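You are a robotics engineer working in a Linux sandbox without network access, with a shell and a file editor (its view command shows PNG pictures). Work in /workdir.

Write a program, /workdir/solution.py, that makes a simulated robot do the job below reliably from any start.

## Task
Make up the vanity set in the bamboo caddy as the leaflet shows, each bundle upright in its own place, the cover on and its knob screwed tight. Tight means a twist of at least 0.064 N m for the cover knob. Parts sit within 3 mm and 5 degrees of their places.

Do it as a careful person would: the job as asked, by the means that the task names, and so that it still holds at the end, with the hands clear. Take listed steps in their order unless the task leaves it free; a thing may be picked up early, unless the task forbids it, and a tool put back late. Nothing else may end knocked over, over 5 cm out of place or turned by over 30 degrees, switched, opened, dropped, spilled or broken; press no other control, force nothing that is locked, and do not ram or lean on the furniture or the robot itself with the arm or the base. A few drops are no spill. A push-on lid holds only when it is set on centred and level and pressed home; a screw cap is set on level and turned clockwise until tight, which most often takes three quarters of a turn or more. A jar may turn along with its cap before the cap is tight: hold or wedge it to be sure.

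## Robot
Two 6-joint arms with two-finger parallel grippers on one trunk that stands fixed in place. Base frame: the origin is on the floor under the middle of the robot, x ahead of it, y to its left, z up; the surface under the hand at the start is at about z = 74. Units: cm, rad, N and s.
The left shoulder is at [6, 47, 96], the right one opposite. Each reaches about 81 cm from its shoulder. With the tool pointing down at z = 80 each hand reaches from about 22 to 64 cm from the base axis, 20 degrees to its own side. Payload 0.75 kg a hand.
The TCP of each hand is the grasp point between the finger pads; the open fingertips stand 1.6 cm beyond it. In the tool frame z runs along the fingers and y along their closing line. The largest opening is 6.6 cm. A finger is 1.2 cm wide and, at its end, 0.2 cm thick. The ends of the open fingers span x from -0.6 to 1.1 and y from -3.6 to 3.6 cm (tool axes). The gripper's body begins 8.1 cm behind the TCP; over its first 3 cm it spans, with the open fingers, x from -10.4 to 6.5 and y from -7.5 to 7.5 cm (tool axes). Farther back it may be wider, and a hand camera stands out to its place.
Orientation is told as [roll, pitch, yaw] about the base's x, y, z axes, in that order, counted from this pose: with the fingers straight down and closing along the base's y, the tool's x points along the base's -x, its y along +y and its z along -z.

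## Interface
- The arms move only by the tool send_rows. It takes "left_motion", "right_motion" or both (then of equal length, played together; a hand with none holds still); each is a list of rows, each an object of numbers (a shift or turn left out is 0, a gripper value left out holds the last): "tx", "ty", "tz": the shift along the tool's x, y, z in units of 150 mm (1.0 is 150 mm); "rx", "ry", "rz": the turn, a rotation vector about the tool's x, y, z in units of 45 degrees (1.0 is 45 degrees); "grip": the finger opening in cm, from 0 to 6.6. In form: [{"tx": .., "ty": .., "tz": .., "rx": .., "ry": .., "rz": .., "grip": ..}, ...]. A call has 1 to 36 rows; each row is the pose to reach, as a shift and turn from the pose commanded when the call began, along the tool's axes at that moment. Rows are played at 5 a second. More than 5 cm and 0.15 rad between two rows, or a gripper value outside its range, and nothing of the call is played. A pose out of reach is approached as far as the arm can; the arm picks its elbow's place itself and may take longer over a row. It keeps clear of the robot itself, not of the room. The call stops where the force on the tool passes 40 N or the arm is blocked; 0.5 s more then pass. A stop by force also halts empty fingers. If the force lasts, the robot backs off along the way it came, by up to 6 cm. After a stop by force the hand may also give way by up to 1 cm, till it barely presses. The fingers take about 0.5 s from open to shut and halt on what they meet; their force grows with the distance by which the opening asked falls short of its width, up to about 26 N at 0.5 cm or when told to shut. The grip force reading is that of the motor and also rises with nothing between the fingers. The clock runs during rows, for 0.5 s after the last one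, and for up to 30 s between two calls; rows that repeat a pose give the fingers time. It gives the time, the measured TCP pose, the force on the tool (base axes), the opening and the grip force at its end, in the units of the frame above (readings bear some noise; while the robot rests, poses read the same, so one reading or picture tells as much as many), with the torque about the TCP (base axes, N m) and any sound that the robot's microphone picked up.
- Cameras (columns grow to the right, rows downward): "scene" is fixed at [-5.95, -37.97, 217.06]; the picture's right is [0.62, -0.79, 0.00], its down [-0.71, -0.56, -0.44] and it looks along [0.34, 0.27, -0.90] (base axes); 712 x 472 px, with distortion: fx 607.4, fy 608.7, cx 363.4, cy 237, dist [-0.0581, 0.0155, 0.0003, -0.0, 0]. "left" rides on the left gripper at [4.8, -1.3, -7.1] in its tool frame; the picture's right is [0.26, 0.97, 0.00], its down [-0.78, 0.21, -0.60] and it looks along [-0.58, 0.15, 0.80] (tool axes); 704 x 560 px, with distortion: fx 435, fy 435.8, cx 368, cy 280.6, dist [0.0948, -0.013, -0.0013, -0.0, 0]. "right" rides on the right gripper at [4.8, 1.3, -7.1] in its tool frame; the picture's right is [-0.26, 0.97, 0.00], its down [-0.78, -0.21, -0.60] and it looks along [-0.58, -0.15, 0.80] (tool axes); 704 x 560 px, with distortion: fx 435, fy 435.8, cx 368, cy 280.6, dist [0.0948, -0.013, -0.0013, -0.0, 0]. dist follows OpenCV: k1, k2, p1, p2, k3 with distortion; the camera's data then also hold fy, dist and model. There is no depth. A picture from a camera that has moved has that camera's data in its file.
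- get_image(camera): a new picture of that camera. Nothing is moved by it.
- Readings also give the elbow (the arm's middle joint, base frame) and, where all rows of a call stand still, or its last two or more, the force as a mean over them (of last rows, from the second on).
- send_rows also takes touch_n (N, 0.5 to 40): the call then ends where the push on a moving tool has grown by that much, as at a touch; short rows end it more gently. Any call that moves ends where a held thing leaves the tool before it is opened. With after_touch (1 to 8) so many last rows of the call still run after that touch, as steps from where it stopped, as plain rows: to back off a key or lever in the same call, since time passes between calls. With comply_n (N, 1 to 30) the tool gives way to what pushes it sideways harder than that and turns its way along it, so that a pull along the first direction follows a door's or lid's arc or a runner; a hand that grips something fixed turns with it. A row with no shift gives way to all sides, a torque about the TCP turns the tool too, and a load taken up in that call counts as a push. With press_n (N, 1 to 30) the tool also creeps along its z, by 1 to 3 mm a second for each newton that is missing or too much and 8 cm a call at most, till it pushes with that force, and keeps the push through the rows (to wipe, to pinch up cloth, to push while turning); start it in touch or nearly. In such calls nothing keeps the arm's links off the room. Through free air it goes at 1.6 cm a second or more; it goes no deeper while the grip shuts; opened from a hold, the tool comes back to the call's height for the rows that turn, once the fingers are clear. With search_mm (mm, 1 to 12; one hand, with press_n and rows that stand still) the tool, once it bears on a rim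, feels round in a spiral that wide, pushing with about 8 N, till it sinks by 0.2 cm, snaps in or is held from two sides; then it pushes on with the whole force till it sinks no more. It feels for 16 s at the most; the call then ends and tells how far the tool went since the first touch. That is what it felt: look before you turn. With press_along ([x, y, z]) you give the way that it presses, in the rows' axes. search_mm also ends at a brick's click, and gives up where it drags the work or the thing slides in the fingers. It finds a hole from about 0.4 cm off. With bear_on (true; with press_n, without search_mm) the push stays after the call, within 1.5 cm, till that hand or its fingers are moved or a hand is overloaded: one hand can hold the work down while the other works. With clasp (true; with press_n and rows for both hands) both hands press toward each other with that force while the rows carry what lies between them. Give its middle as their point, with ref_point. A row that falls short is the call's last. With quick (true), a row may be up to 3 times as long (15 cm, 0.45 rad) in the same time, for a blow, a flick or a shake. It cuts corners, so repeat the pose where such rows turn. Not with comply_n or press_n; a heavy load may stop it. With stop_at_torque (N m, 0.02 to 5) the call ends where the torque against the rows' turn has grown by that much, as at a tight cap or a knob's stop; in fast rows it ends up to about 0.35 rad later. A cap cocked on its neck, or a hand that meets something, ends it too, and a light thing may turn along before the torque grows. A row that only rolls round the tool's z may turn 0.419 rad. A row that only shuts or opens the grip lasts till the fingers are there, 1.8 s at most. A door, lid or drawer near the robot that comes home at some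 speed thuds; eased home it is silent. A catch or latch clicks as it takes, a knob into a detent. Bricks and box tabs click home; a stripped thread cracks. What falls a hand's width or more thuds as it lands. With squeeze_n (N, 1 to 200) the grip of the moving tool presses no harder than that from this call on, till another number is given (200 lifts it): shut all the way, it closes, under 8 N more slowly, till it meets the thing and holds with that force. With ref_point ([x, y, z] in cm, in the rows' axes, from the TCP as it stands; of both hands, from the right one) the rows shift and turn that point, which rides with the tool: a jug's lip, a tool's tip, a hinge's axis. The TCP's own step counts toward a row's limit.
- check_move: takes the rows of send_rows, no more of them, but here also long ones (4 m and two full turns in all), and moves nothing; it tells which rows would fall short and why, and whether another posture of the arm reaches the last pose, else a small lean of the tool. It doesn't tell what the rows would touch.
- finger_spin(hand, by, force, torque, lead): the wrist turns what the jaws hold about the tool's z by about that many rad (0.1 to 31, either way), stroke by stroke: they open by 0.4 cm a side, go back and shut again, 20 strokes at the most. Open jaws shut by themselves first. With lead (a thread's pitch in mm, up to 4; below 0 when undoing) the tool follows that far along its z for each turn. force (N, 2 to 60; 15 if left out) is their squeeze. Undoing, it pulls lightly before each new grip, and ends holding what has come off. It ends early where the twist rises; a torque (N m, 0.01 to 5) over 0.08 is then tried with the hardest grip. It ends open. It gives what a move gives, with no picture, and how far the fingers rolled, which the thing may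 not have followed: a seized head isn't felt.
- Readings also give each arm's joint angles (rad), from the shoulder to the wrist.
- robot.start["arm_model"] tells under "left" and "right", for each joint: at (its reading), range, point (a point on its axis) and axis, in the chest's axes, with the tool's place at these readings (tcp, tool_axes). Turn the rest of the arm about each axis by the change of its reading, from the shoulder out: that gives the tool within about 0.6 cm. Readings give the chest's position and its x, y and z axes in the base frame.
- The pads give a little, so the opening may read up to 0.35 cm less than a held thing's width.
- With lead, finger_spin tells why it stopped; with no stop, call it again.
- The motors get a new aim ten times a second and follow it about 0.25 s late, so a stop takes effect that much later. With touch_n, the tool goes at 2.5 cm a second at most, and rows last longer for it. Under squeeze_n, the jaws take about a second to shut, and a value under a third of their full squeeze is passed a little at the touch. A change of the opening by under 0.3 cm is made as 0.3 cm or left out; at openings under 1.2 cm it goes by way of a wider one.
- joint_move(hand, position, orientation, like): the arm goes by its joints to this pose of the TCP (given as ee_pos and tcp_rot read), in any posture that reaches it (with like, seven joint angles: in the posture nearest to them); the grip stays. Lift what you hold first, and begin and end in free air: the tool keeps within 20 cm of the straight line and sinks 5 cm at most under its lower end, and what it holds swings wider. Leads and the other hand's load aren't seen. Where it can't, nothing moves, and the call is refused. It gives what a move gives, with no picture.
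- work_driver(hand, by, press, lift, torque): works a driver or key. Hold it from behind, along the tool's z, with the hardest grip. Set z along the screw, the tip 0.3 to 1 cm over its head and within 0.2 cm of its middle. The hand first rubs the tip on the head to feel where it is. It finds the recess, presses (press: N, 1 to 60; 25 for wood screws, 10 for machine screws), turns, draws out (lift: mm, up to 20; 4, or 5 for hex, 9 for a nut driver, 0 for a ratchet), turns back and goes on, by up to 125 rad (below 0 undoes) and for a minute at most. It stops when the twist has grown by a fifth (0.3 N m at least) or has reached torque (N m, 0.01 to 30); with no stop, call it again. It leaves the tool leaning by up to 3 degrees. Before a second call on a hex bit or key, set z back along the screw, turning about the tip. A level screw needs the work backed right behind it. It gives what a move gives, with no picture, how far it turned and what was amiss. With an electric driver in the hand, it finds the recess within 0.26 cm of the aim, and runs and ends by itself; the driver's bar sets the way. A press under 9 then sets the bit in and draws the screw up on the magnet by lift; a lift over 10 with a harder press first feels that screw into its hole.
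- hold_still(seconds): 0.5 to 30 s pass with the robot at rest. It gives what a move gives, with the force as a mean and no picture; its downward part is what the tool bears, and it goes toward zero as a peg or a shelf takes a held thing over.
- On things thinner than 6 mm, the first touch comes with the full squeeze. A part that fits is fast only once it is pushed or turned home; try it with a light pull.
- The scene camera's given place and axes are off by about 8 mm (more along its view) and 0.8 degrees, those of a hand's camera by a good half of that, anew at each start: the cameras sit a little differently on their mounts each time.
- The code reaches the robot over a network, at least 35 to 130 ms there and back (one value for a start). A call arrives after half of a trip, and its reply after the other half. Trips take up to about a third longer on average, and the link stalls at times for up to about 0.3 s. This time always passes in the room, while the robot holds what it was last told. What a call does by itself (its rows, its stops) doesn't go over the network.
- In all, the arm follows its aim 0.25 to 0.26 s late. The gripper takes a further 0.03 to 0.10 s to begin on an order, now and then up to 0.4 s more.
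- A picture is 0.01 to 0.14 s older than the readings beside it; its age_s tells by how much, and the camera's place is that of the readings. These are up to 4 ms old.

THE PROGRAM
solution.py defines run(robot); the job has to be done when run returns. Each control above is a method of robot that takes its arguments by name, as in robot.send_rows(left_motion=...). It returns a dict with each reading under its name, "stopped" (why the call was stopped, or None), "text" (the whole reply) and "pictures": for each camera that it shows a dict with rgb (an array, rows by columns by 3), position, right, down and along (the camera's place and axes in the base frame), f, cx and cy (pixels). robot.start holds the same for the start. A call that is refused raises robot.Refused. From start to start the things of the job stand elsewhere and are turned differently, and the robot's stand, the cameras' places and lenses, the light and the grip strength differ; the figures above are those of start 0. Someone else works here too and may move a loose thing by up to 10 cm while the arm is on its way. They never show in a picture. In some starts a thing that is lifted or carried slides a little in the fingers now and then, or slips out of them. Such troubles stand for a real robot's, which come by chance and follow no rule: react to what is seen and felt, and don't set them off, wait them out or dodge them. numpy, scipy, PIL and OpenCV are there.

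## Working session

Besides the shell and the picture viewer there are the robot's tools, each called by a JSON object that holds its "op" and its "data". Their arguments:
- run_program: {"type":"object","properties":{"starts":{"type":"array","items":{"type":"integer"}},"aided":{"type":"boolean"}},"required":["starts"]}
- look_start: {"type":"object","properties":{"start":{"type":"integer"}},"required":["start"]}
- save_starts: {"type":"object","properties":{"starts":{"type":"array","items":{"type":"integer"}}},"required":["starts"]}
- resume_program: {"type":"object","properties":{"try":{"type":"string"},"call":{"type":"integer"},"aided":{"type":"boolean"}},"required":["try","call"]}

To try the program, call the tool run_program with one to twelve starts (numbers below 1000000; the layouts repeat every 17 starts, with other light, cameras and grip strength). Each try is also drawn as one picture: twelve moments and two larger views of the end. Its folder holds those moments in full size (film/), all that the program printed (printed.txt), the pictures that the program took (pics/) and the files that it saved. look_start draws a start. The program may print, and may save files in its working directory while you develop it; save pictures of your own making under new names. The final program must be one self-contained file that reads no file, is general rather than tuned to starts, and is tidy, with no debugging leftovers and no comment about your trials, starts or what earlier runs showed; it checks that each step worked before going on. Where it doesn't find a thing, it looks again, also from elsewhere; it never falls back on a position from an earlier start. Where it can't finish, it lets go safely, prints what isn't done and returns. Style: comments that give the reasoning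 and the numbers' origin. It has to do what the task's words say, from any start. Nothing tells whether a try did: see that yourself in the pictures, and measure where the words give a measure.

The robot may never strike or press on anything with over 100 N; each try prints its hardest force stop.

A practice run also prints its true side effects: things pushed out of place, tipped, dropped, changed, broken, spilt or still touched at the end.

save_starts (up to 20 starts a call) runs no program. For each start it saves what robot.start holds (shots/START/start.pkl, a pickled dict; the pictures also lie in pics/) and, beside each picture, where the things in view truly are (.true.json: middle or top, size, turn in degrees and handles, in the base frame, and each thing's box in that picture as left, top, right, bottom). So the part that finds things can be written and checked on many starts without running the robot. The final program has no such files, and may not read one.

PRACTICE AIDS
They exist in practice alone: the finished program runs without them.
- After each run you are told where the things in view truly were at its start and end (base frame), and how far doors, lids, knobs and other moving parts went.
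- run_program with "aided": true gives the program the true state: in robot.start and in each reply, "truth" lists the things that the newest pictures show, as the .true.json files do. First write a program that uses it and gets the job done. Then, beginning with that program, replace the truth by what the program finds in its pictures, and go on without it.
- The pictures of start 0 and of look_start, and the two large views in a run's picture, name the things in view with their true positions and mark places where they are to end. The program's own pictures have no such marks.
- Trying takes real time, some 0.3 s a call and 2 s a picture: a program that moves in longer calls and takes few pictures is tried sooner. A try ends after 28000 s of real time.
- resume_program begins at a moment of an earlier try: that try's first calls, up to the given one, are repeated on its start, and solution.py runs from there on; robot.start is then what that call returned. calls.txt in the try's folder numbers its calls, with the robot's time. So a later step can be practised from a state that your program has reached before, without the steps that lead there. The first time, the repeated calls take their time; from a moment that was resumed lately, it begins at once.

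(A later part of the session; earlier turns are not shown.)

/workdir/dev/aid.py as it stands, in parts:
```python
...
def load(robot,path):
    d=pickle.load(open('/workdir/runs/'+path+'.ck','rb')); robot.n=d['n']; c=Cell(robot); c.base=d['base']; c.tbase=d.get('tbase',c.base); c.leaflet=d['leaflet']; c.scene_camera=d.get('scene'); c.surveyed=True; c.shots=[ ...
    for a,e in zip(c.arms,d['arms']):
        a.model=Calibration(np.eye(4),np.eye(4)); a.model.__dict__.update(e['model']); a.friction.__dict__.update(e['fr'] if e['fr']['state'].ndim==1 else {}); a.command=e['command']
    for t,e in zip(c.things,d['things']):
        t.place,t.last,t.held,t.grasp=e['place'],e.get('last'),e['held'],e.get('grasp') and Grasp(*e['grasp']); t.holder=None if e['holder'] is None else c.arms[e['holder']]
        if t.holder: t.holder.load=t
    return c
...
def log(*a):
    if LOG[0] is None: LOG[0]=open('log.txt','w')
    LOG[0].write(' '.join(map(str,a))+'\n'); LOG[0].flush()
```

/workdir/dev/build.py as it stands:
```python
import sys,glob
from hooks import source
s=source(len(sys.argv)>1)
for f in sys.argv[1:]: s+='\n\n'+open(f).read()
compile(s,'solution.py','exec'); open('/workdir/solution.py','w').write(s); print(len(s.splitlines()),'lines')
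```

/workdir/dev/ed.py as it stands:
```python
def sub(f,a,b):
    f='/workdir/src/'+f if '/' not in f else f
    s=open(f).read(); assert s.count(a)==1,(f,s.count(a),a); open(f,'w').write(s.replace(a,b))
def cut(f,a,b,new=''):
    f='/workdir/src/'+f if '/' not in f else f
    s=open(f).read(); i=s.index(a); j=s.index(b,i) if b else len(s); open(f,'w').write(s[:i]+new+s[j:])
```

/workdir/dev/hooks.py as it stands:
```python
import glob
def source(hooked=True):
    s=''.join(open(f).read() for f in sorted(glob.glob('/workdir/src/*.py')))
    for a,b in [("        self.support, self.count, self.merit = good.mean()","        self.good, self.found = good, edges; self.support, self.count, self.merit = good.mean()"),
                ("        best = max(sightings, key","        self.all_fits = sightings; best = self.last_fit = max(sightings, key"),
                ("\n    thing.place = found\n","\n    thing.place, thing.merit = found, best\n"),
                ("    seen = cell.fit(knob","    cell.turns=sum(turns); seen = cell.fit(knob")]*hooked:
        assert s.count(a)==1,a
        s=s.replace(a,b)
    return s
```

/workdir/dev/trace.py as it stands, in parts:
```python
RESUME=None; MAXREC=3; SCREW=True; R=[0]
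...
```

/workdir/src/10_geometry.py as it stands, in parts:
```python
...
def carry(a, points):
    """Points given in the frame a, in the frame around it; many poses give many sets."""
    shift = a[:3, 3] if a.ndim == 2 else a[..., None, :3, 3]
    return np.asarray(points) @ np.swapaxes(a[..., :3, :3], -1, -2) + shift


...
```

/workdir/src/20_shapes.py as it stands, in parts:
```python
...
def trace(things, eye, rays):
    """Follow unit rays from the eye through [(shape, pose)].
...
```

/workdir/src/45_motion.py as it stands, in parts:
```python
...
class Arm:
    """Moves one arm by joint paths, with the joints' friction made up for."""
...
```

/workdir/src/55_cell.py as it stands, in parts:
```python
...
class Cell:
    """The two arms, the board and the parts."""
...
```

```bash
cd /workdir; awk '/== inspect/{f=1} f' runs/032_start52/log.txt | sed 's/ \+/ /g; s/\[ /[/g; s/ \]/]/g' | cut -c1-170 | head -150
```

```text
== inspect #290 t532
 #291 l n17 q2 2.10 lag[10 9 -2 -14 -9 16] F[3. -0. 1.] M-0.05 gap 6.57 [-36.98 -27.44 27.05] 
 #292 r n9 q2 1.44 lag[-5 27 -10 4 4 -11] F[5. 3. -0.] M0.08 gap 6.57 [8.3 -4.17 14.88] 
 #294 r n18 q2 2.11 lag[-6 1 6 18 -11 -15] F[3. 1. 1.] M0.02 gap 6.57 [46.36 -18.39 26.94] 
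 #295 l n17 q2 1.71 lag[6 -1 -4 6 16 -8] F[-3. 2. 0.] M0.0 gap 6.57 [-6.11 -8.13 15.04] 
v045 #296 pink ok1 B0.8 T128/0.62 B0.9 T146/0.75 d0.05/0 [-5.05 0.13 4.39] tilt(0.0,0.3) yaw 14.9 | true [-5.05 0.17 4.3] tilt 0 yaw 127
v046 #296 pad s ok2 B0.8 T85/0.96 B0.9 T84/0.75 d0.03/1 [-0.04 0.03 3.98] tilt(-0.9,-0.6) yaw 0.2 | true [-0.1 -0.01 4.] tilt 180 yaw 197
v047 #296 black ok0 B0.8 T165/0.61 B0.9 T84/0.82 d0.05/0 [5. -0.07 4.3] tilt(-0.5,-0.5) yaw -14.9 | true [5.05 -0.17 4.3] tilt 0 yaw 35
== advance #296 t548
== plan cover #296 t548
 -> right 10.9 w0.58 50u 50u stop [6. -10. 2.9] tilt(0.0,0.0) yaw -0.0
== take cover #296 t548
 #297 l n17 q2 2.11 lag[5 4 2 -10 -9 16] F[1. -1. 2.] M-0.02 gap 6.57 [-36.84 -27.64 27.01] 
 #299 r n40 q2 1.34 lag[-5 -5 13 2 2 12] F[-3. -4. 1.] M-0.06 gap 2.96 [9.93 9. 11.69] 
v048 #300 cover ok0 B0.8 T185/0.86 S0.70 d0.09/0 [7.84 15.09 2.92] tilt(0.1,-0.1) yaw 5.1 | true [7.87 15.01 2.9] tilt 0 yaw 185
 #301 r n8 q2 1.22 lag[7 -3 2 23 5 -13] F[-4. -5. 1.] M0.0 gap 2.96 [8.98 11.26 9.94] 
v049 #302 cover ok0 B0.8 T156/0.92 S0.68 d0.02/0 [7.83 15.1 2.93] tilt(0.2,-0.3) yaw 5.2 | true [7.87 15.01 2.9] tilt 0 yaw 185
 #303 r n6 q2 1.17 lag[6 -2 3 26 2 -18] F[-4. -4. 2.] M-0.03 gap 2.96 [8.81 12.23 9.05] 
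 #304 r n9 q2 0.98 lag[8 7 -10 30 13 -22] F[-4. -4. 2.] M-0.03 gap 2.96 [7.92 14.62 6.83] 
 #305 r n3 q2 0.98 lag[6 9 -12 30 6 -22] F[-5. -5. 3.] M-0.1 gap 0.49 [7.87 14.73 6.83] 
 #306 r n2 q2 0.98 lag[6 9 -12 30 6 -22] F[-5. -3. 3.] M-0.01 gap 0.49 [7.87 14.73 6.83] 
 #307 r n9 q2 0.98 lag[5 39 3 7 6 3] F[1. 1. -3.] M0.06 gap 0.49 [7.93 15.09 5.2] tilt(-0.1,0.2) yaw 5.2 
== plan cover #307 t576
 -> right 9.3 w0.58 49u 50u stop [6. -10. 2.9] tilt(0.0,0.0) yaw -0.0
== put cover #307 t576
== set_down cover #307 t576
 #308 r n35 q2 1.61 lag[-4 0 6 0 7 -1] F[-1. -4. 1.] M-0.04 gap 0.49 [5.92 -9.95 5.29] tilt(-0.2,-0.2) yaw 0.1 
 #309 l n30 q2 1.38 lag[3 -5 6 0 0 3] F[-5. 2. 1.] M-0.07 gap 6.57 [-8.8 -2.31 15.06] 
v050 #311 cover ok0 B0.9 T203/0.87 B0.7 T100/0.95 S0.00 S0.00 d0.02/1 [5.89 -9.97 5.28] tilt(-0.3,-0.8) yaw -0.4 | true [5.88 -10.04 5.3] tilt 1 yaw 179
 #312 r n6 q2 1.62 lag[7 1 -13 2 9 -5] F[-0. 1. 1.] M-0.03 gap 0.49 [5.84 -9.96 3.58] tilt(-0.2,-0.2) yaw 0.1 
 #313 r n7 q2 1.62 lag[6 -1 -14 -2 11 -4] F[-2. -1. 3.] M0.0 gap 0.49 [5.88 -9.81 2.96] tilt(-0.1,-0.4) yaw 0.0 
v051 #315 cover ok0 B0.9 T201/0.88 B0.8 T101/0.99 S0.00 S0.00 d0.03/0 [5.86 -9.82 2.93] tilt(-0.0,-0.1) yaw -0.2 | true [5.87 -9.94 2.9] tilt 0 yaw 180
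 #316 r n3 q2 1.62 lag[5 -1 -14 -4 8 -4] F[0. -0. 2.] M-0.04 gap 3.00 [5.98 -10.22 6.86] 
 #317 r n13 q2 1.74 lag[-6 22 -8 -12 -2 6] F[2. 4. -2.] M0.03 gap 3.00 [7.33 -15.58 11.98] 
== seen_at_rest cover #317 t601
v052 #319 cover ok0 B0.9 T220/0.92 B0.9 T169/0.99 S0.64 S0.80 d0.07/0 [5.86 -9.88 2.87] tilt(-0.2,-0.1) yaw -0.1 | true [5.77 -9.95 2.9] tilt 0 yaw 179
== advance #319 t601
== plan cover #319 t601
 -> left 1.8 w5.8 30d 30d goal
== take cover #319 t601
 #321 r n39 q2 2.10 lag[-7 3 1 16 -10 -22] F[4. 1. 2.] M0.05 gap 3.00 [46.43 -18.2 27.1] 
 #323 l n47 q2 1.34 lag[6 -5 2 3 4 -4] F[-2. 3. 1.] M0.01 gap 6.57 [2.14 -9.83 10.4] 
v053 #324 cover ok1 B0.9 T130/0.94 S0.63 d0.06/0 [5.82 -9.92 2.89] tilt(-0.2,-0.2) yaw -0.4 | true [5.77 -9.95 2.9] tilt 0 yaw 179
 #325 l n8 q2 1.30 lag[9 -2 2 11 8 -9] F[-3. 4. 1.] M-0.02 gap 6.57 [3.38 -9.86 7.52] 
v054 #326 cover ok0 B0.9 T135/0.92 S0.47 d0.01/0 [5.83 -9.92 2.9] tilt(-0.2,-0.2) yaw -0.6 | true [5.77 -9.95 2.9] tilt 0 yaw 179
 #327 l n5 q2 1.28 lag[9 -2 -2 2 8 -5] F[-3. 4. 1.] M0.0 gap 6.57 [4.23 -9.81 6.73] 
 #328 l n9 q2 1.22 lag[9 -3 -1 12 8 3] F[-3. 5. 2.] M-0.08 gap 6.57 [5.76 -9.81 3.82] 
 #329 l n3 q2 1.22 lag[9 -3 -1 10 8 3] F[-2. 3. 0.] M-0.05 gap 5.78 [5.79 -9.82 3.83] 
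 #330 l n2 q2 1.22 lag[9 -3 -1 10 8 3] F[-3. 4. 0.] M0.03 gap 5.78 [5.79 -9.82 3.83] 
 #331 l n9 q2 1.20 lag[7 37 -1 1 9 5] F[0. -1. -4.] M-0.03 gap 5.78 [5.77 -10.15 5.07] tilt(0.4,0.7) yaw -0.8 
== plan cover #331 t634
 -> left 1.1 w5.8 29d 30d goal
== put cover #331 t634
== seat_cover cover #331 t634
 #332 l n15 q2 0.75 lag[0 10 -13 3 16 0] F[-7. 5. -1.] M-0.02 gap 5.78 [-0.2 -0.01 12.22] tilt(0.3,0.4) yaw -0.1 
 #333 r n25 q2 1.84 lag[-3 -5 13 -10 4 18] F[-2. -2. -0.] M-0.07 gap 6.61 [13.99 -10.41 22.3] 
v055 #335 cover ok2 B0.7 T113/0.68 B0.8 T159/0.82 S0.56 S0.70 d0.09/1 [-0.14 -0.01 12.26] tilt(0.5,-0.0) yaw 0.4 | true [-0.2 -0.02 12.2] tilt 1 yaw 180
 #336 l n3 q2 0.76 lag[-3 4 -17 12 9 -16] F[-1. 1. 0.] M-0.04 gap 5.78 [-0.07 0.02 11.64] tilt(0.3,-0.0) yaw 0.5 
 #337 l n10 q2 0.81 lag[-3 10 -28 3 14 -5] F[2. -1. 1.] M-0.02 gap 5.78 [0.2 -0.01 7.76] tilt(-0.2,-0.0) yaw -0.2 
v056 #339 cover ok0 B0.6 T156/0.66 B0.7 T115/0.70 S0.55 S0.43 d0.02/0 [0.18 -0.01 7.77] tilt(-0.3,0.4) yaw -0.4 | true [0.1 0.01 7.7] tilt 1 yaw 179
 #340 l n3 q2 0.81 lag[-3 36 -32 -2 22 -9] F[6. -4. -2.] M0.0 gap 5.78 [0.13 -0.03 7.49] tilt(-0.2,0.4) yaw -0.1 
 #341 l n3 q2 0.83 lag[-3 37 -17 -1 4 -9] F[6. -6. -3.] M0.0 gap 5.78 [0.02 0.01 6.99] tilt(-0.0,0.2) yaw 0.3 
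 #342 l n3 q2 0.82 lag[-3 38 -13 5 16 -8] F[-1. -1. -3.] M0.07 gap 5.78 [-0.09 -0.07 7.18] tilt(0.4,0.3) yaw -0.3 
 #343 l n3 q2 0.83 lag[-3 39 -22 7 14 -7] F[8. -5. -2.] M0.0 gap 5.78 [-0.06 -0.04 7.08] tilt(0.3,0.2) yaw -0.1 
 #344 l n3 q2 0.83 lag[-3 38 -17 6 5 1] F[7. -5. -3.] M-0.09 gap 5.78 [-0.02 0.04 7.09] tilt(0.1,0.0) yaw 0.1 
 #345 l n6 q2 0.83 lag[-1 11 -24 4 18 -10] F[-5. 4. -0.] M-0.03 gap 5.78 [-0.08 -0. 6.32] tilt(0.0,0.4) yaw 0.1 
 #346 l n3 q2 0.83 lag[9 10 -27 4 21 -11] F[-3. 3. 1.] M-0.03 gap 5.78 [0.02 -0.03 6.09] tilt(0.0,0.2) yaw -0.1 
v057 #348 cover ok0 B0.6 T151/0.67 B0.5 T115/0.75 S0.43 S0.34 d0.03/0 [0.05 -0.03 6.09] tilt(-0.0,0.4) yaw -0.1 | true [0. 0. 6.1] tilt 0 yaw 180
 #349 l n1 q2 0.83 lag[7 12 -21 6 19 -6] F[-6. 6. -1.] M0.05 gap 5.78 [0.02 -0.08 6.21] tilt(0.1,0.5) yaw -0.4 
 #350 l n3 q2 0.83 lag[7 12 -21 6 14 -6] F[-4. 3. -0.] M0.03 gap 6.61 [-0.09 0.03 7.09] 
 #351 l n13 q2 0.92 lag[-2 32 -17 -3 6 -2] F[6. -6. -0.] M0.04 gap 6.61 [-3.74 0.06 13.67] 
== seen_at_rest cover #351 t663
v058 #353 cover ok1 B0.7 T205/0.72 B0.7 T128/0.74 S0.41 S0.34 d0.10/2 [-0.04 -0.11 5.98] tilt(1.5,-0.2) yaw -0.4 | true [-0.09 -0.11 6.1] tilt 0 yaw 179
== advance #353 t663
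== plan knob #353 t663
 -> right 1.5 w2.75 30d 30d goal
== take knob #353 t663
 #354 l n23 q2 2.10 lag[7 6 -4 -14 -8 20] F[3. -1. 2.] M-0.01 gap 6.61 [-36.85 -27.47 27.25] 
 #355 r n15 q2 1.86 lag[7 -2 -7 9 -1 -7] F[0. 0. 2.] M-0.03 gap 4.60 [22.64 -7.91 7.91] 
v059 #356 knob ok0 B0.8 T145/0.92 d0.11/0 [18.96 -8.9 1.29] tilt(-0.1,-0.1) yaw 15.6 | true [18.95 -9.07 1.3] tilt 0 yaw 241
 #357 r n7 q2 1.85 lag[-6 -5 3 6 9 -4] F[-2. -2. 2.] M0.01 gap 4.60 [21.11 -8.14 5.66] 
v060 #358 knob ok0 B0.8 T159/0.87 d0.02/0 [18.98 -8.91 1.28] tilt(-0.2,-0.2) yaw 15.7 | true [18.95 -9.07 1.3] tilt 0 yaw 241
 #359 r n6 q2 1.85 lag[-3 -5 3 5 4 -8] F[-4. -3. 1.] M0.03 gap 4.60 [20.56 -8.54 4.45] 
 #360 r n9 q2 1.82 lag[-1 -7 3 -6 3 11] F[-2. -2. 2.] M0.04 gap 4.60 [18.92 -8.8 1.75] 
 #361 r n3 q2 1.82 lag[-1 -3 3 7 3 -4] F[-3. -2. 1.] M0.02 gap 2.66 [18.82 -8.86 1.65] 
 #362 r n2 q2 1.82 lag[-1 -3 3 7 3 -4] F[-3. -2. 1.] M0.01 gap 2.66 [18.82 -8.86 1.65] 
 #363 r n7 q2 1.81 lag[-1 22 2 1 6 0] F[0. 0. -2.] M0.02 gap 2.66 [18.83 -8.78 4.3] tilt(-0.1,-0.0) yaw 15.9 
== plan knob #363 t685
 -> right 1.0 w2.75 30d 30d goal
== put knob #363 t685
== start_knob knob #363 t685
 #364 r n21 q2 0.80 lag[-4 -1 -2 2 8 -4] F[-4. -5. 0.] M0.02 gap 2.66 [-0.01 -0. 13.08] tilt(0.2,-0.2) yaw -30.1 
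 #365 l n29 q2 1.34 lag[9 -4 8 -4 3 -6] F[-5. 2. -0.] M0.05 gap 6.61 [-17.3 -1.34 27.09] 
v061 #367 knob ok2 B0.6 T174/0.60 B0.6 T87/0.84 d0.13/1 [0.1 -0.03 13.15] tilt(0.3,0.2) yaw -30.3 | true [0.1 0.01 13.1] tilt 0 yaw 194
 #368 r n6 q2 0.82 lag[-6 3 -13 5 8 3] F[0. 0. 1.] M-0.04 gap 2.66 [0.11 0.01 11.6] tilt(-0.0,0.2) yaw -30.2 
 #369 r n3 q2 0.81 lag[-4 9 -10 -1 15 4] F[-5. -6. -0.] M0.02 gap 2.66 [0.03 0.02 11.68] tilt(-0.3,-0.0) yaw -30.0 
v062 #371 knob ok0 B0.6 T87/0.87 B0.5 T174/0.63 d0.04/0 [0.06 0. 11.7] tilt(-0.3,0.1) yaw -30.2 | true [0. 0. 11.8] tilt 0 yaw 195
 #372 r n8 q2 0.83 lag[-2 2 -22 -1 18 5] F[-1. -1. 2.] M-0.05 gap 2.66 [-0.1 -0.14 10.88] tilt(0.1,0.1) yaw -30.0 
 #373 r n2 q2 0.83 lag[0 -3 -21 6 5 -1] F[-2. -2. 5.] M0.0 gap 2.66 [0.01 -0.23 10.78] tilt(-0.3,0.4) yaw -30.0 
v063 #375 knob ok2 B0.6 T177/0.60 B0.4 T81/0.88 d0.15/0 [-0. -0.21 10.93] tilt(-0.2,0.3) yaw -29.9 | true [0.02 -0.2 10.9] tilt 0 yaw 195
 #376 r n1 q2 0.82 lag[0 11 -18 -2 12 -1] F[-3. -4. 0.] M0.02 gap 2.66 [0.07 -0.18 10.87] tilt(-0.5,0.3) yaw -29.8 
 #377 r n3 q2 0.82 lag[0 11 -18 2 12 -1] F[-1. -1. 1.] M-0.01 gap 4.56 [-0.11 -0.16 11.09] 
 #378 r n13 q2 1.03 lag[6 29 -12 -1 3 7] F[4. 6. -1.] M-0.01 gap 4.56 [2.99 -2.06 17.66] 
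== seen_at_rest knob #378 t710
v064 #380 knob ok0 B0.7 T115/0.85 B0.6 T172/0.84 d0.11/0 [0.07 -0.08 10.92] tilt(0.1,0.2) yaw -30.1 | true [0.01 -0.1 10.9] tilt 0 yaw 195
== advance #380 t710
== screw_knob #380 t710
== best_stroke #380 t710
 -> left lean 30 span 100
 #381 r n20 q2 2.11 lag[-2 -3 4 17 -7 -13] F[3. 1. 1.] M0.1 gap 4.56 [46.34 -18.45 27.06] 
 #382 l n30 q2 0.89 lag[7 2 -4 -3 5 14] F[-2. 4. -1.] M-0.06 gap 4.60 [0.83 -3.92 17.92] 
v065 #383 knob ok0 B0.8 T170/0.92 d0.03/0 [0.07 -0.11 10.93] tilt(-0.1,0.2) yaw -79.6 | true [0.01 -0.1 10.9] tilt 0 yaw 195
 #384 l n8 q2 0.86 lag[-5 3 -10 -1 11 11] F[-4. 6. 0.] M0.02 gap 4.60 [0.64 -2.35 15.43] 
v066 #385 knob ok0 B0.8 T185/0.84 d0.07/0 [0.07 -0.04 10.95] tilt(-0.2,0.3) yaw -79.5 | true [0.01 -0.1 10.9] tilt 0 yaw 195
 #386 l n6 q2 0.84 lag[-3 7 -13 -3 11 5] F[-5. 6. -1.] M0.07 gap 4.60 [0.4 -1.59 14.17] 
 #387 l n9 q2 0.80 lag[-4 9 -19 -6 16 4] F[-5. 7. -1.] M0.03 gap 4.60 [0.19 -0.01 11.45] 
 #388 l n3 q2 0.82 lag[-4 36 -25 -4 11 2] F[6. -7. -1.] M0.08 gap 4.60 [0.1 -0.06 11.08] 
 #389 l n3 q2 0.82 lag[-3 32 -21 -9 9 4] F[6. -8. -2.] M0.06 gap 4.60 [0.05 -0.03 11.26] 
 #390 l n3 q2 0.82 lag[-3 32 -21 -4 9 4] F[4. -6. 1.] M0.03 gap 2.70 [-0. 0.04 11.3] 
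 #391 l n2 q2 0.82 lag[-3 32 -21 -4 9 4] F[4. -5. -1.] M0.04 gap 2.70 [-0. 0.04 11.3] 
 #392 l n21 q2 0.79 lag[-6 6 -5 6 6 -7] F[-6. 5. 0.] M0.09 gap 2.66 [-0.01 -0.08 11.22] 
 #393 l n1 q2 0.79 lag[-3 11 -13 2 10 -3] F[-2. 1. -0.] M0.02 gap 2.66 [-0.03 -0.07 11.27] 
 #394 l n3 q2 0.79 lag[-3 11 -13 2 11 -3] F[-3. 2. -1.] M0.04 gap 3.57 [-0.04 -0.09 11.26] 
 #395 l n20 q2 0.83 lag[7 2 -6 -5 8 10] F[-4. 6. -0.] M-0.02 gap 3.57 [-0.01 -0.04 11.44] 
 #396 l n3 q2 0.82 lag[7 6 -14 -5 10 10] F[-2. 1. -0.] M0.01 gap 2.70 [0.06 0.04 11.46] 
 #397 l n2 q2 0.82 lag[7 6 -14 -5 10 10] F[-1. 2. 0.] M0.08 gap 2.70 [0.06 0.04 11.46] 
 #398 l n21 q2 0.80 lag[-4 3 2 5 1 -11] F[-6. 5. 0.] M0.07 gap 2.70 [-0.1 -0.01 11.15] 
 #399 l n1 q2 0.80 lag[-3 10 -11 0 11 -3] F[-4. 2. 1.] M-0.02 gap 2.70 [-0.11 -0.05 11.14] 
 #400 l n3 q2 0.80 lag[-3 10 -11 2 11 -3] F[-4. 3. -0.] M-0.05 gap 3.61 [-0.14 -0.03 11.12] 
 #401 l n20 q2 0.82 lag[7 3 -11 -4 11 11] F[-5. 7. 0.] M-0.06 gap 3.61 [0.03 0. 11.48] 
 #402 l n3 q2 0.82 lag[7 7 -24 -2 14 8] F[0. 1. 1.] M0.07 gap 3.61 [0.01 0.02 11.26] 
 #403 l n3 q2 0.82 lag[7 7 -24 -2 12 8] F[-0. -0. 1.] M0.06 gap 2.62 [0.05 0.05 11.27] 
 #404 l n2 q2 0.82 lag[7 7 -24 -2 11 8] F[-0. 0. 2.] M0.08 gap 2.62 [0.07 0.06 11.27] 
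 #405 l n21 q2 0.80 lag[-6 -2 3 2 1 -7] F[-6. 4. 0.] M0.05 gap 2.62 [0.05 -0.09 11.3] 
 #406 l n1 q2 0.80 lag[-3 10 -13 1 13 -3] F[-4. 3. -0.] M0.01 gap 2.62 [0.06 -0.09 11.3] 
 #407 l n3 q2 0.80 lag[-3 10 -13 2 11 -3] F[-1. 1. 1.] M-0.05 gap 3.65 [0.06 -0.05 11.3] 
 #408 l n20 q2 0.83 lag[7 0 -2 -5 9 14] F[-4. 8. 1.] M-0.03 gap 3.65 [-0.05 -0.12 11.23] 
 #409 l n3 q2 0.82 lag[7 6 -15 -2 16 9] F[-4. 6. -0.] M-0.03 gap 2.70 [-0.02 0.01 11.31] 
 #410 l n2 q2 0.82 lag[7 6 -15 -2 16 9] F[-4. 7. -0.] M-0.06 gap 2.70 [-0.02 0.01 11.31] 
 #411 l n21 q2 0.79 lag[-6 4 -9 3 7 -10] F[-8. 5. 0.] M0.03 gap 2.70 [0.12 0.03 11.32] 
 #412 l n1 q2 0.78 lag[-3 13 -18 1 17 -3] F[-6. 5. 0.] M-0.05 gap 2.70 [0.15 0.03 11.29] 
 #413 l n3 q2 0.78 lag[-3 13 -25 5 20 -5] F[-6. 5. 0.] M-0.01 gap 3.57 [0.14 0.15 11.49] 
 #414 l n20 q2 0.83 lag[8 4 -8 -4 10 12] F[-5. 6. -1.] M-0.05 gap 3.57 [-0.02 0.02 11.24] 
 #415 l n3 q2 0.82 lag[7 7 -17 -4 13 10] F[-1. 2. 1.] M0.09 gap 2.70 [0.11 0.07 11.35] 
 #416 l n2 q2 0.82 lag[7 7 -17 -4 13 10] F[-1. 1. -0.] M0.04 gap 2.70 [0.11 0.07 11.35] 
 #417 l n21 q2 0.79 lag[-6 6 -13 6 11 -5] F[-6. 5. 0.] M0.09 gap 2.70 [0.11 0.05 11.31] 
 #418 l n1 q2 0.78 lag[0 14 -23 1 22 -2] F[-7. 5. 1.] M0.06 gap 2.70 [0.03 0.11 11.3] 
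 #419 l n3 q2 0.77 lag[0 14 -30 3 25 -4] F[-4. 4. 0.] M-0.06 gap 3.61 [0.06 0.2 11.52] 
 #420 l n20 q2 0.82 lag[8 6 -12 -5 11 14] F[-5. 6. -0.] M-0.03 gap 3.61 [0.05 0.06 11.24] 
 #421 l n3 q2 0.81 lag[8 9 -21 -4 16 11] F[-5. 8. 0.] M-0.01 gap 2.66 [0.08 0.14 11.36] 
```

View /workdir/runs/032_start52/film.png

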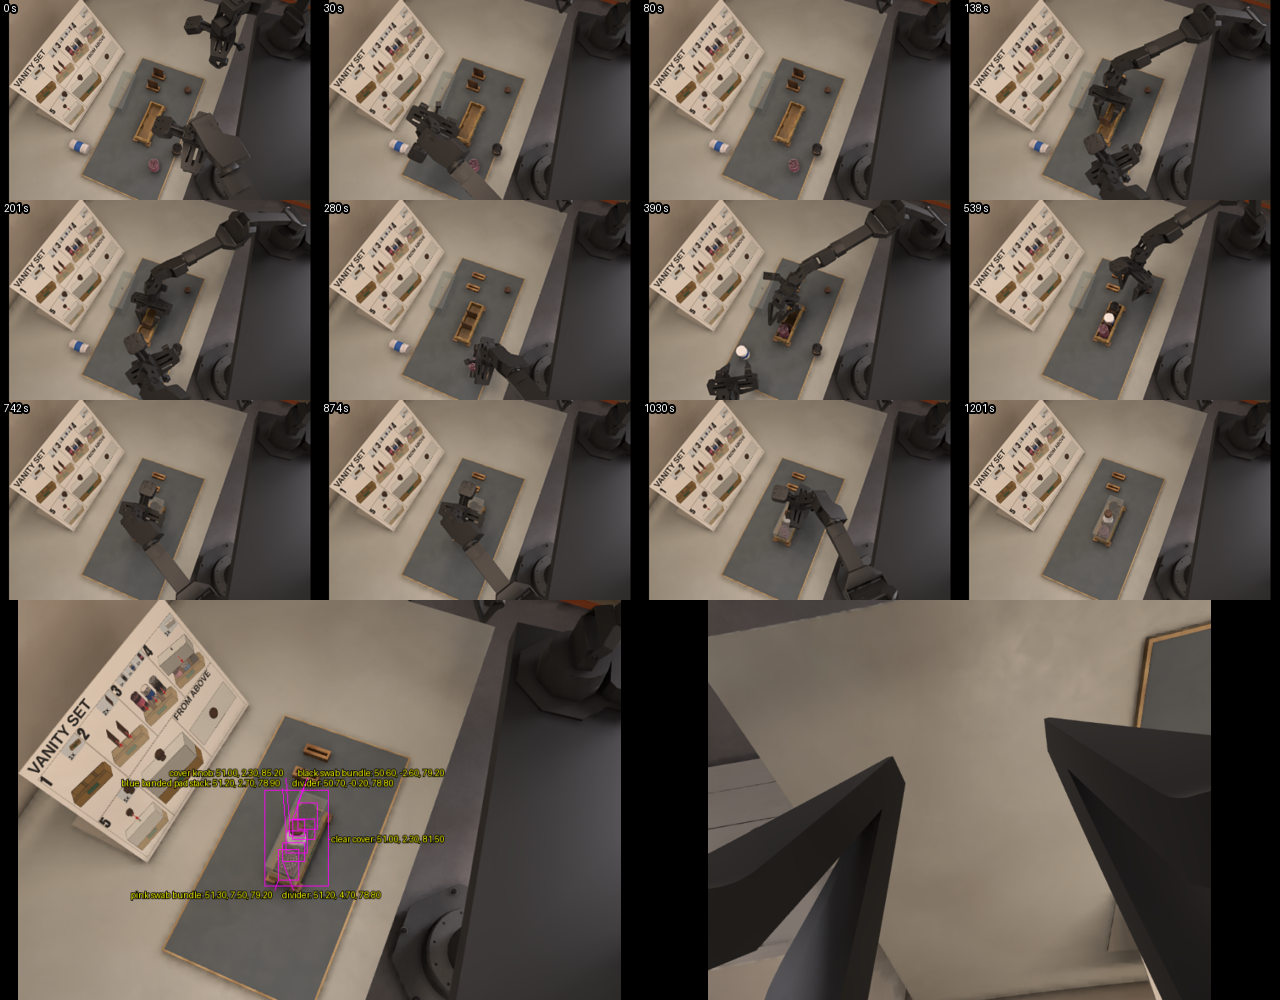

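```bash
cd /workdir; cat > dev/walk.py <<'EOF'
WALK=dict(n=0,max=60)
def walk_line(c):
    o=c.robot.r.get_image(camera='scene'); T=o['truth']; out=[]
    cad=[t for t in T if 'caddy' in t['name']]
    for nm in ('caddy','pink','blue','black','clear','knob'):
        u=[t for t in T if nm in t['name']]
        out.append(nm[:3]+(str(carry(c.tbase,u[0]['centre']))+f"t{u[0]['tilt']}y{u[0]['yaw']}" if u else '-'))
    return ' '.join(out)
run1=run
def run(robot):
    send0=Arm.send; cells=[]; init0=Cell.__init__
    def init(c,r): init0(c,r); cells.append(c)
    Cell.__init__=init
    def send(a,*b,**kw):
        try: send0(a,*b,**kw)
        finally:
            T=a.reply.get('truth') or []
            log('       R',' '.join(f"{t['name'][:5]}{t['centre']}" for t in T), list(a.reply.get('pictures',{})))
            log('       W',walk_line(cells[0])); WALK['n']+=1
            if WALK['n']>WALK['max']: raise KeyboardInterrupt
    Arm.send=send
    run1(robot)
EOF
sed -i "1s/.*/RESUME='032_start52\/at380'; MAXREC=3; SCREW=True; R=[0]/" dev/trace.py; python3 dev/build.py dev/aid.py dev/trace.py dev/walk.py
```

```text
2440 lines
```

{"op": "resume_program", "data": {"try": "032_start52", "call": 380, "aided": true}}

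```text
start 52: the program crashed; ended at 710 s after 0 calls; force stops 0; side effects: none; picture: runs/033_start52/film.png
truly, at the start (base frame, cm): divider middle [54.2, -13.2, 78.5], turned -96.0 degrees; divider middle [53.5, -19.1, 78.5], turned -96.0 degrees; pink swab bundle middle [44.3, 18.2, 78.6], turned 120.0 degrees; blue banded pad stack middle [74.1, 18.7, 75.8], turned 85.0 degrees; black swab bundle middle [37.9, 10.5, 78.6], turned -63.0 degrees; clear cover middle [65.0, -7.1, 78.3], turned 89.0 degrees; cover knob middle [39.9, -15.6, 76.2], turned 145.0 degrees; bamboo caddy middle [50.9, 2.3, 76.9], turned -96.0 degrees; vanity set kitting board middle [51.9, 2.2, 75.2], turned -96.0 degrees
truly, at the end (base frame, cm): divider middle [50.5, -0.2, 78.8], turned -96.0 degrees; divider middle [51.1, 4.8, 78.8], turned -96.0 degrees; pink swab bundle middle [51.5, 7.3, 79.2], turned 31.0 degrees; blue banded pad stack middle [50.8, 2.4, 78.9], turned 101.0 degrees; black swab bundle middle [50.2, -2.6, 79.2], turned -61.0 degrees; clear cover middle [50.8, 2.3, 81.5], turned 84.0 degrees; cover knob middle [50.8, 2.3, 85.8], turned 99.0 degrees; bamboo caddy middle [50.8, 2.3, 76.9], turned -96.0 degrees; vanity set kitting board middle [51.9, 2.2, 75.2], turned -96.0 degrees; vanity set leaflet middle [85.4, -8.9, 87.3], turned -100.0 degrees
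Traceback (most recent call last):
  File "solution.py", line 2440, in run
    run1(robot)
    ~~~~^^^^^^^
  File "solution.py", line 2411, in run
    c=load(spy,RESUME) if RESUME else Cell(spy); c.shots=[]; Cell=lambda r:c
      ~~~~^^^^^^^^^^^^
  File "solution.py", line 2348, in load
    d=pickle.load(open('/workdir/runs/'+path+'.ck','rb')); robot.n=d['n']; c=Cell(robot); c.base=d['base']; c.tbase=d.get('tbase',c.base); c.leaflet=d['leaflet']; c.scene_camera=d.get('scene'); c.surveyed=True; c.shots=[]
                                                                             ~~~~^^^^^^^
  File "solution.py", line 2430, in init
    def init(c,r): init0(c,r); cells.append(c)
                   ~~~~~^^^^^
  File "solution.py", line 1302, in __init__
    self.arms = [Arm(robot, "left"), Arm(robot, "right")]
                 ~~~^^^^^^^^^^^^^^^
  File "solution.py", line 989, in __init__
    waist = self.sign * (-0.7 if self.sign * robot.start["pictures"]["scene"]["position"][1] < -40 else 0.22)
                                             ~~~~~~~~~~~~~~~~~~~~~~~^^^^^^^^^
KeyError: 'scene'
```

```bash
cd /workdir; PYTHONPATH=dev python3 - <<'EOF'
from ed import *
sub('dev/trace.py',"    c=load(spy,RESUME) if RESUME","    if RESUME: spy.start.setdefault('pictures',{})['scene']=robot.get_image(camera='scene')['pictures']['scene']\n    c=load(spy,RESUME) if RESUME")
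EOF
python3 dev/build.py dev/aid.py dev/trace.py dev/walk.py
```

```text
2441 lines
```

{"op": "resume_program", "data": {"try": "032_start52", "call": 380, "aided": true}}

```text
start 52: the program ran to its end; ended at 874 s after 125 calls; force stops 0; side effects: vanity knob is still touched; picture: runs/034_start52/film.png
truly, at the start (base frame, cm): divider middle [54.2, -13.2, 78.5], turned -96.0 degrees; divider middle [53.5, -19.1, 78.5], turned -96.0 degrees; pink swab bundle middle [44.3, 18.2, 78.6], turned 120.0 degrees; blue banded pad stack middle [74.1, 18.7, 75.8], turned 85.0 degrees; black swab bundle middle [37.9, 10.5, 78.6], turned -63.0 degrees; clear cover middle [65.0, -7.1, 78.3], turned 89.0 degrees; cover knob middle [39.9, -15.6, 76.2], turned 145.0 degrees; bamboo caddy middle [50.9, 2.3, 76.9], turned -96.0 degrees; vanity set kitting board middle [51.9, 2.2, 75.2], turned -96.0 degrees
truly, at the end (base frame, cm): divider middle [50.6, -0.3, 78.8], turned -97.0 degrees; divider middle [51.1, 4.8, 78.8], turned -97.0 degrees; pink swab bundle middle [51.7, 7.3, 79.3], turned 29.0 degrees; blue banded pad stack middle [51.0, 2.4, 79.0], turned 100.0 degrees; black swab bundle middle [50.2, -2.6, 79.3], turned -62.0 degrees; clear cover middle [50.8, 2.3, 81.5], turned 83.0 degrees; cover knob middle [50.8, 2.2, 85.6], turned -77.0 degrees; bamboo caddy middle [50.9, 2.3, 76.9], turned -97.0 degrees; vanity set kitting board middle [51.9, 2.2, 75.2], turned -96.0 degrees; vanity set leaflet middle [85.4, -8.9, 87.3], turned -100.0 degrees
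ABORT
calls 443 robot 874s real 432s cpu 3 {'send_rows': 373, 'get_image': 2}
```

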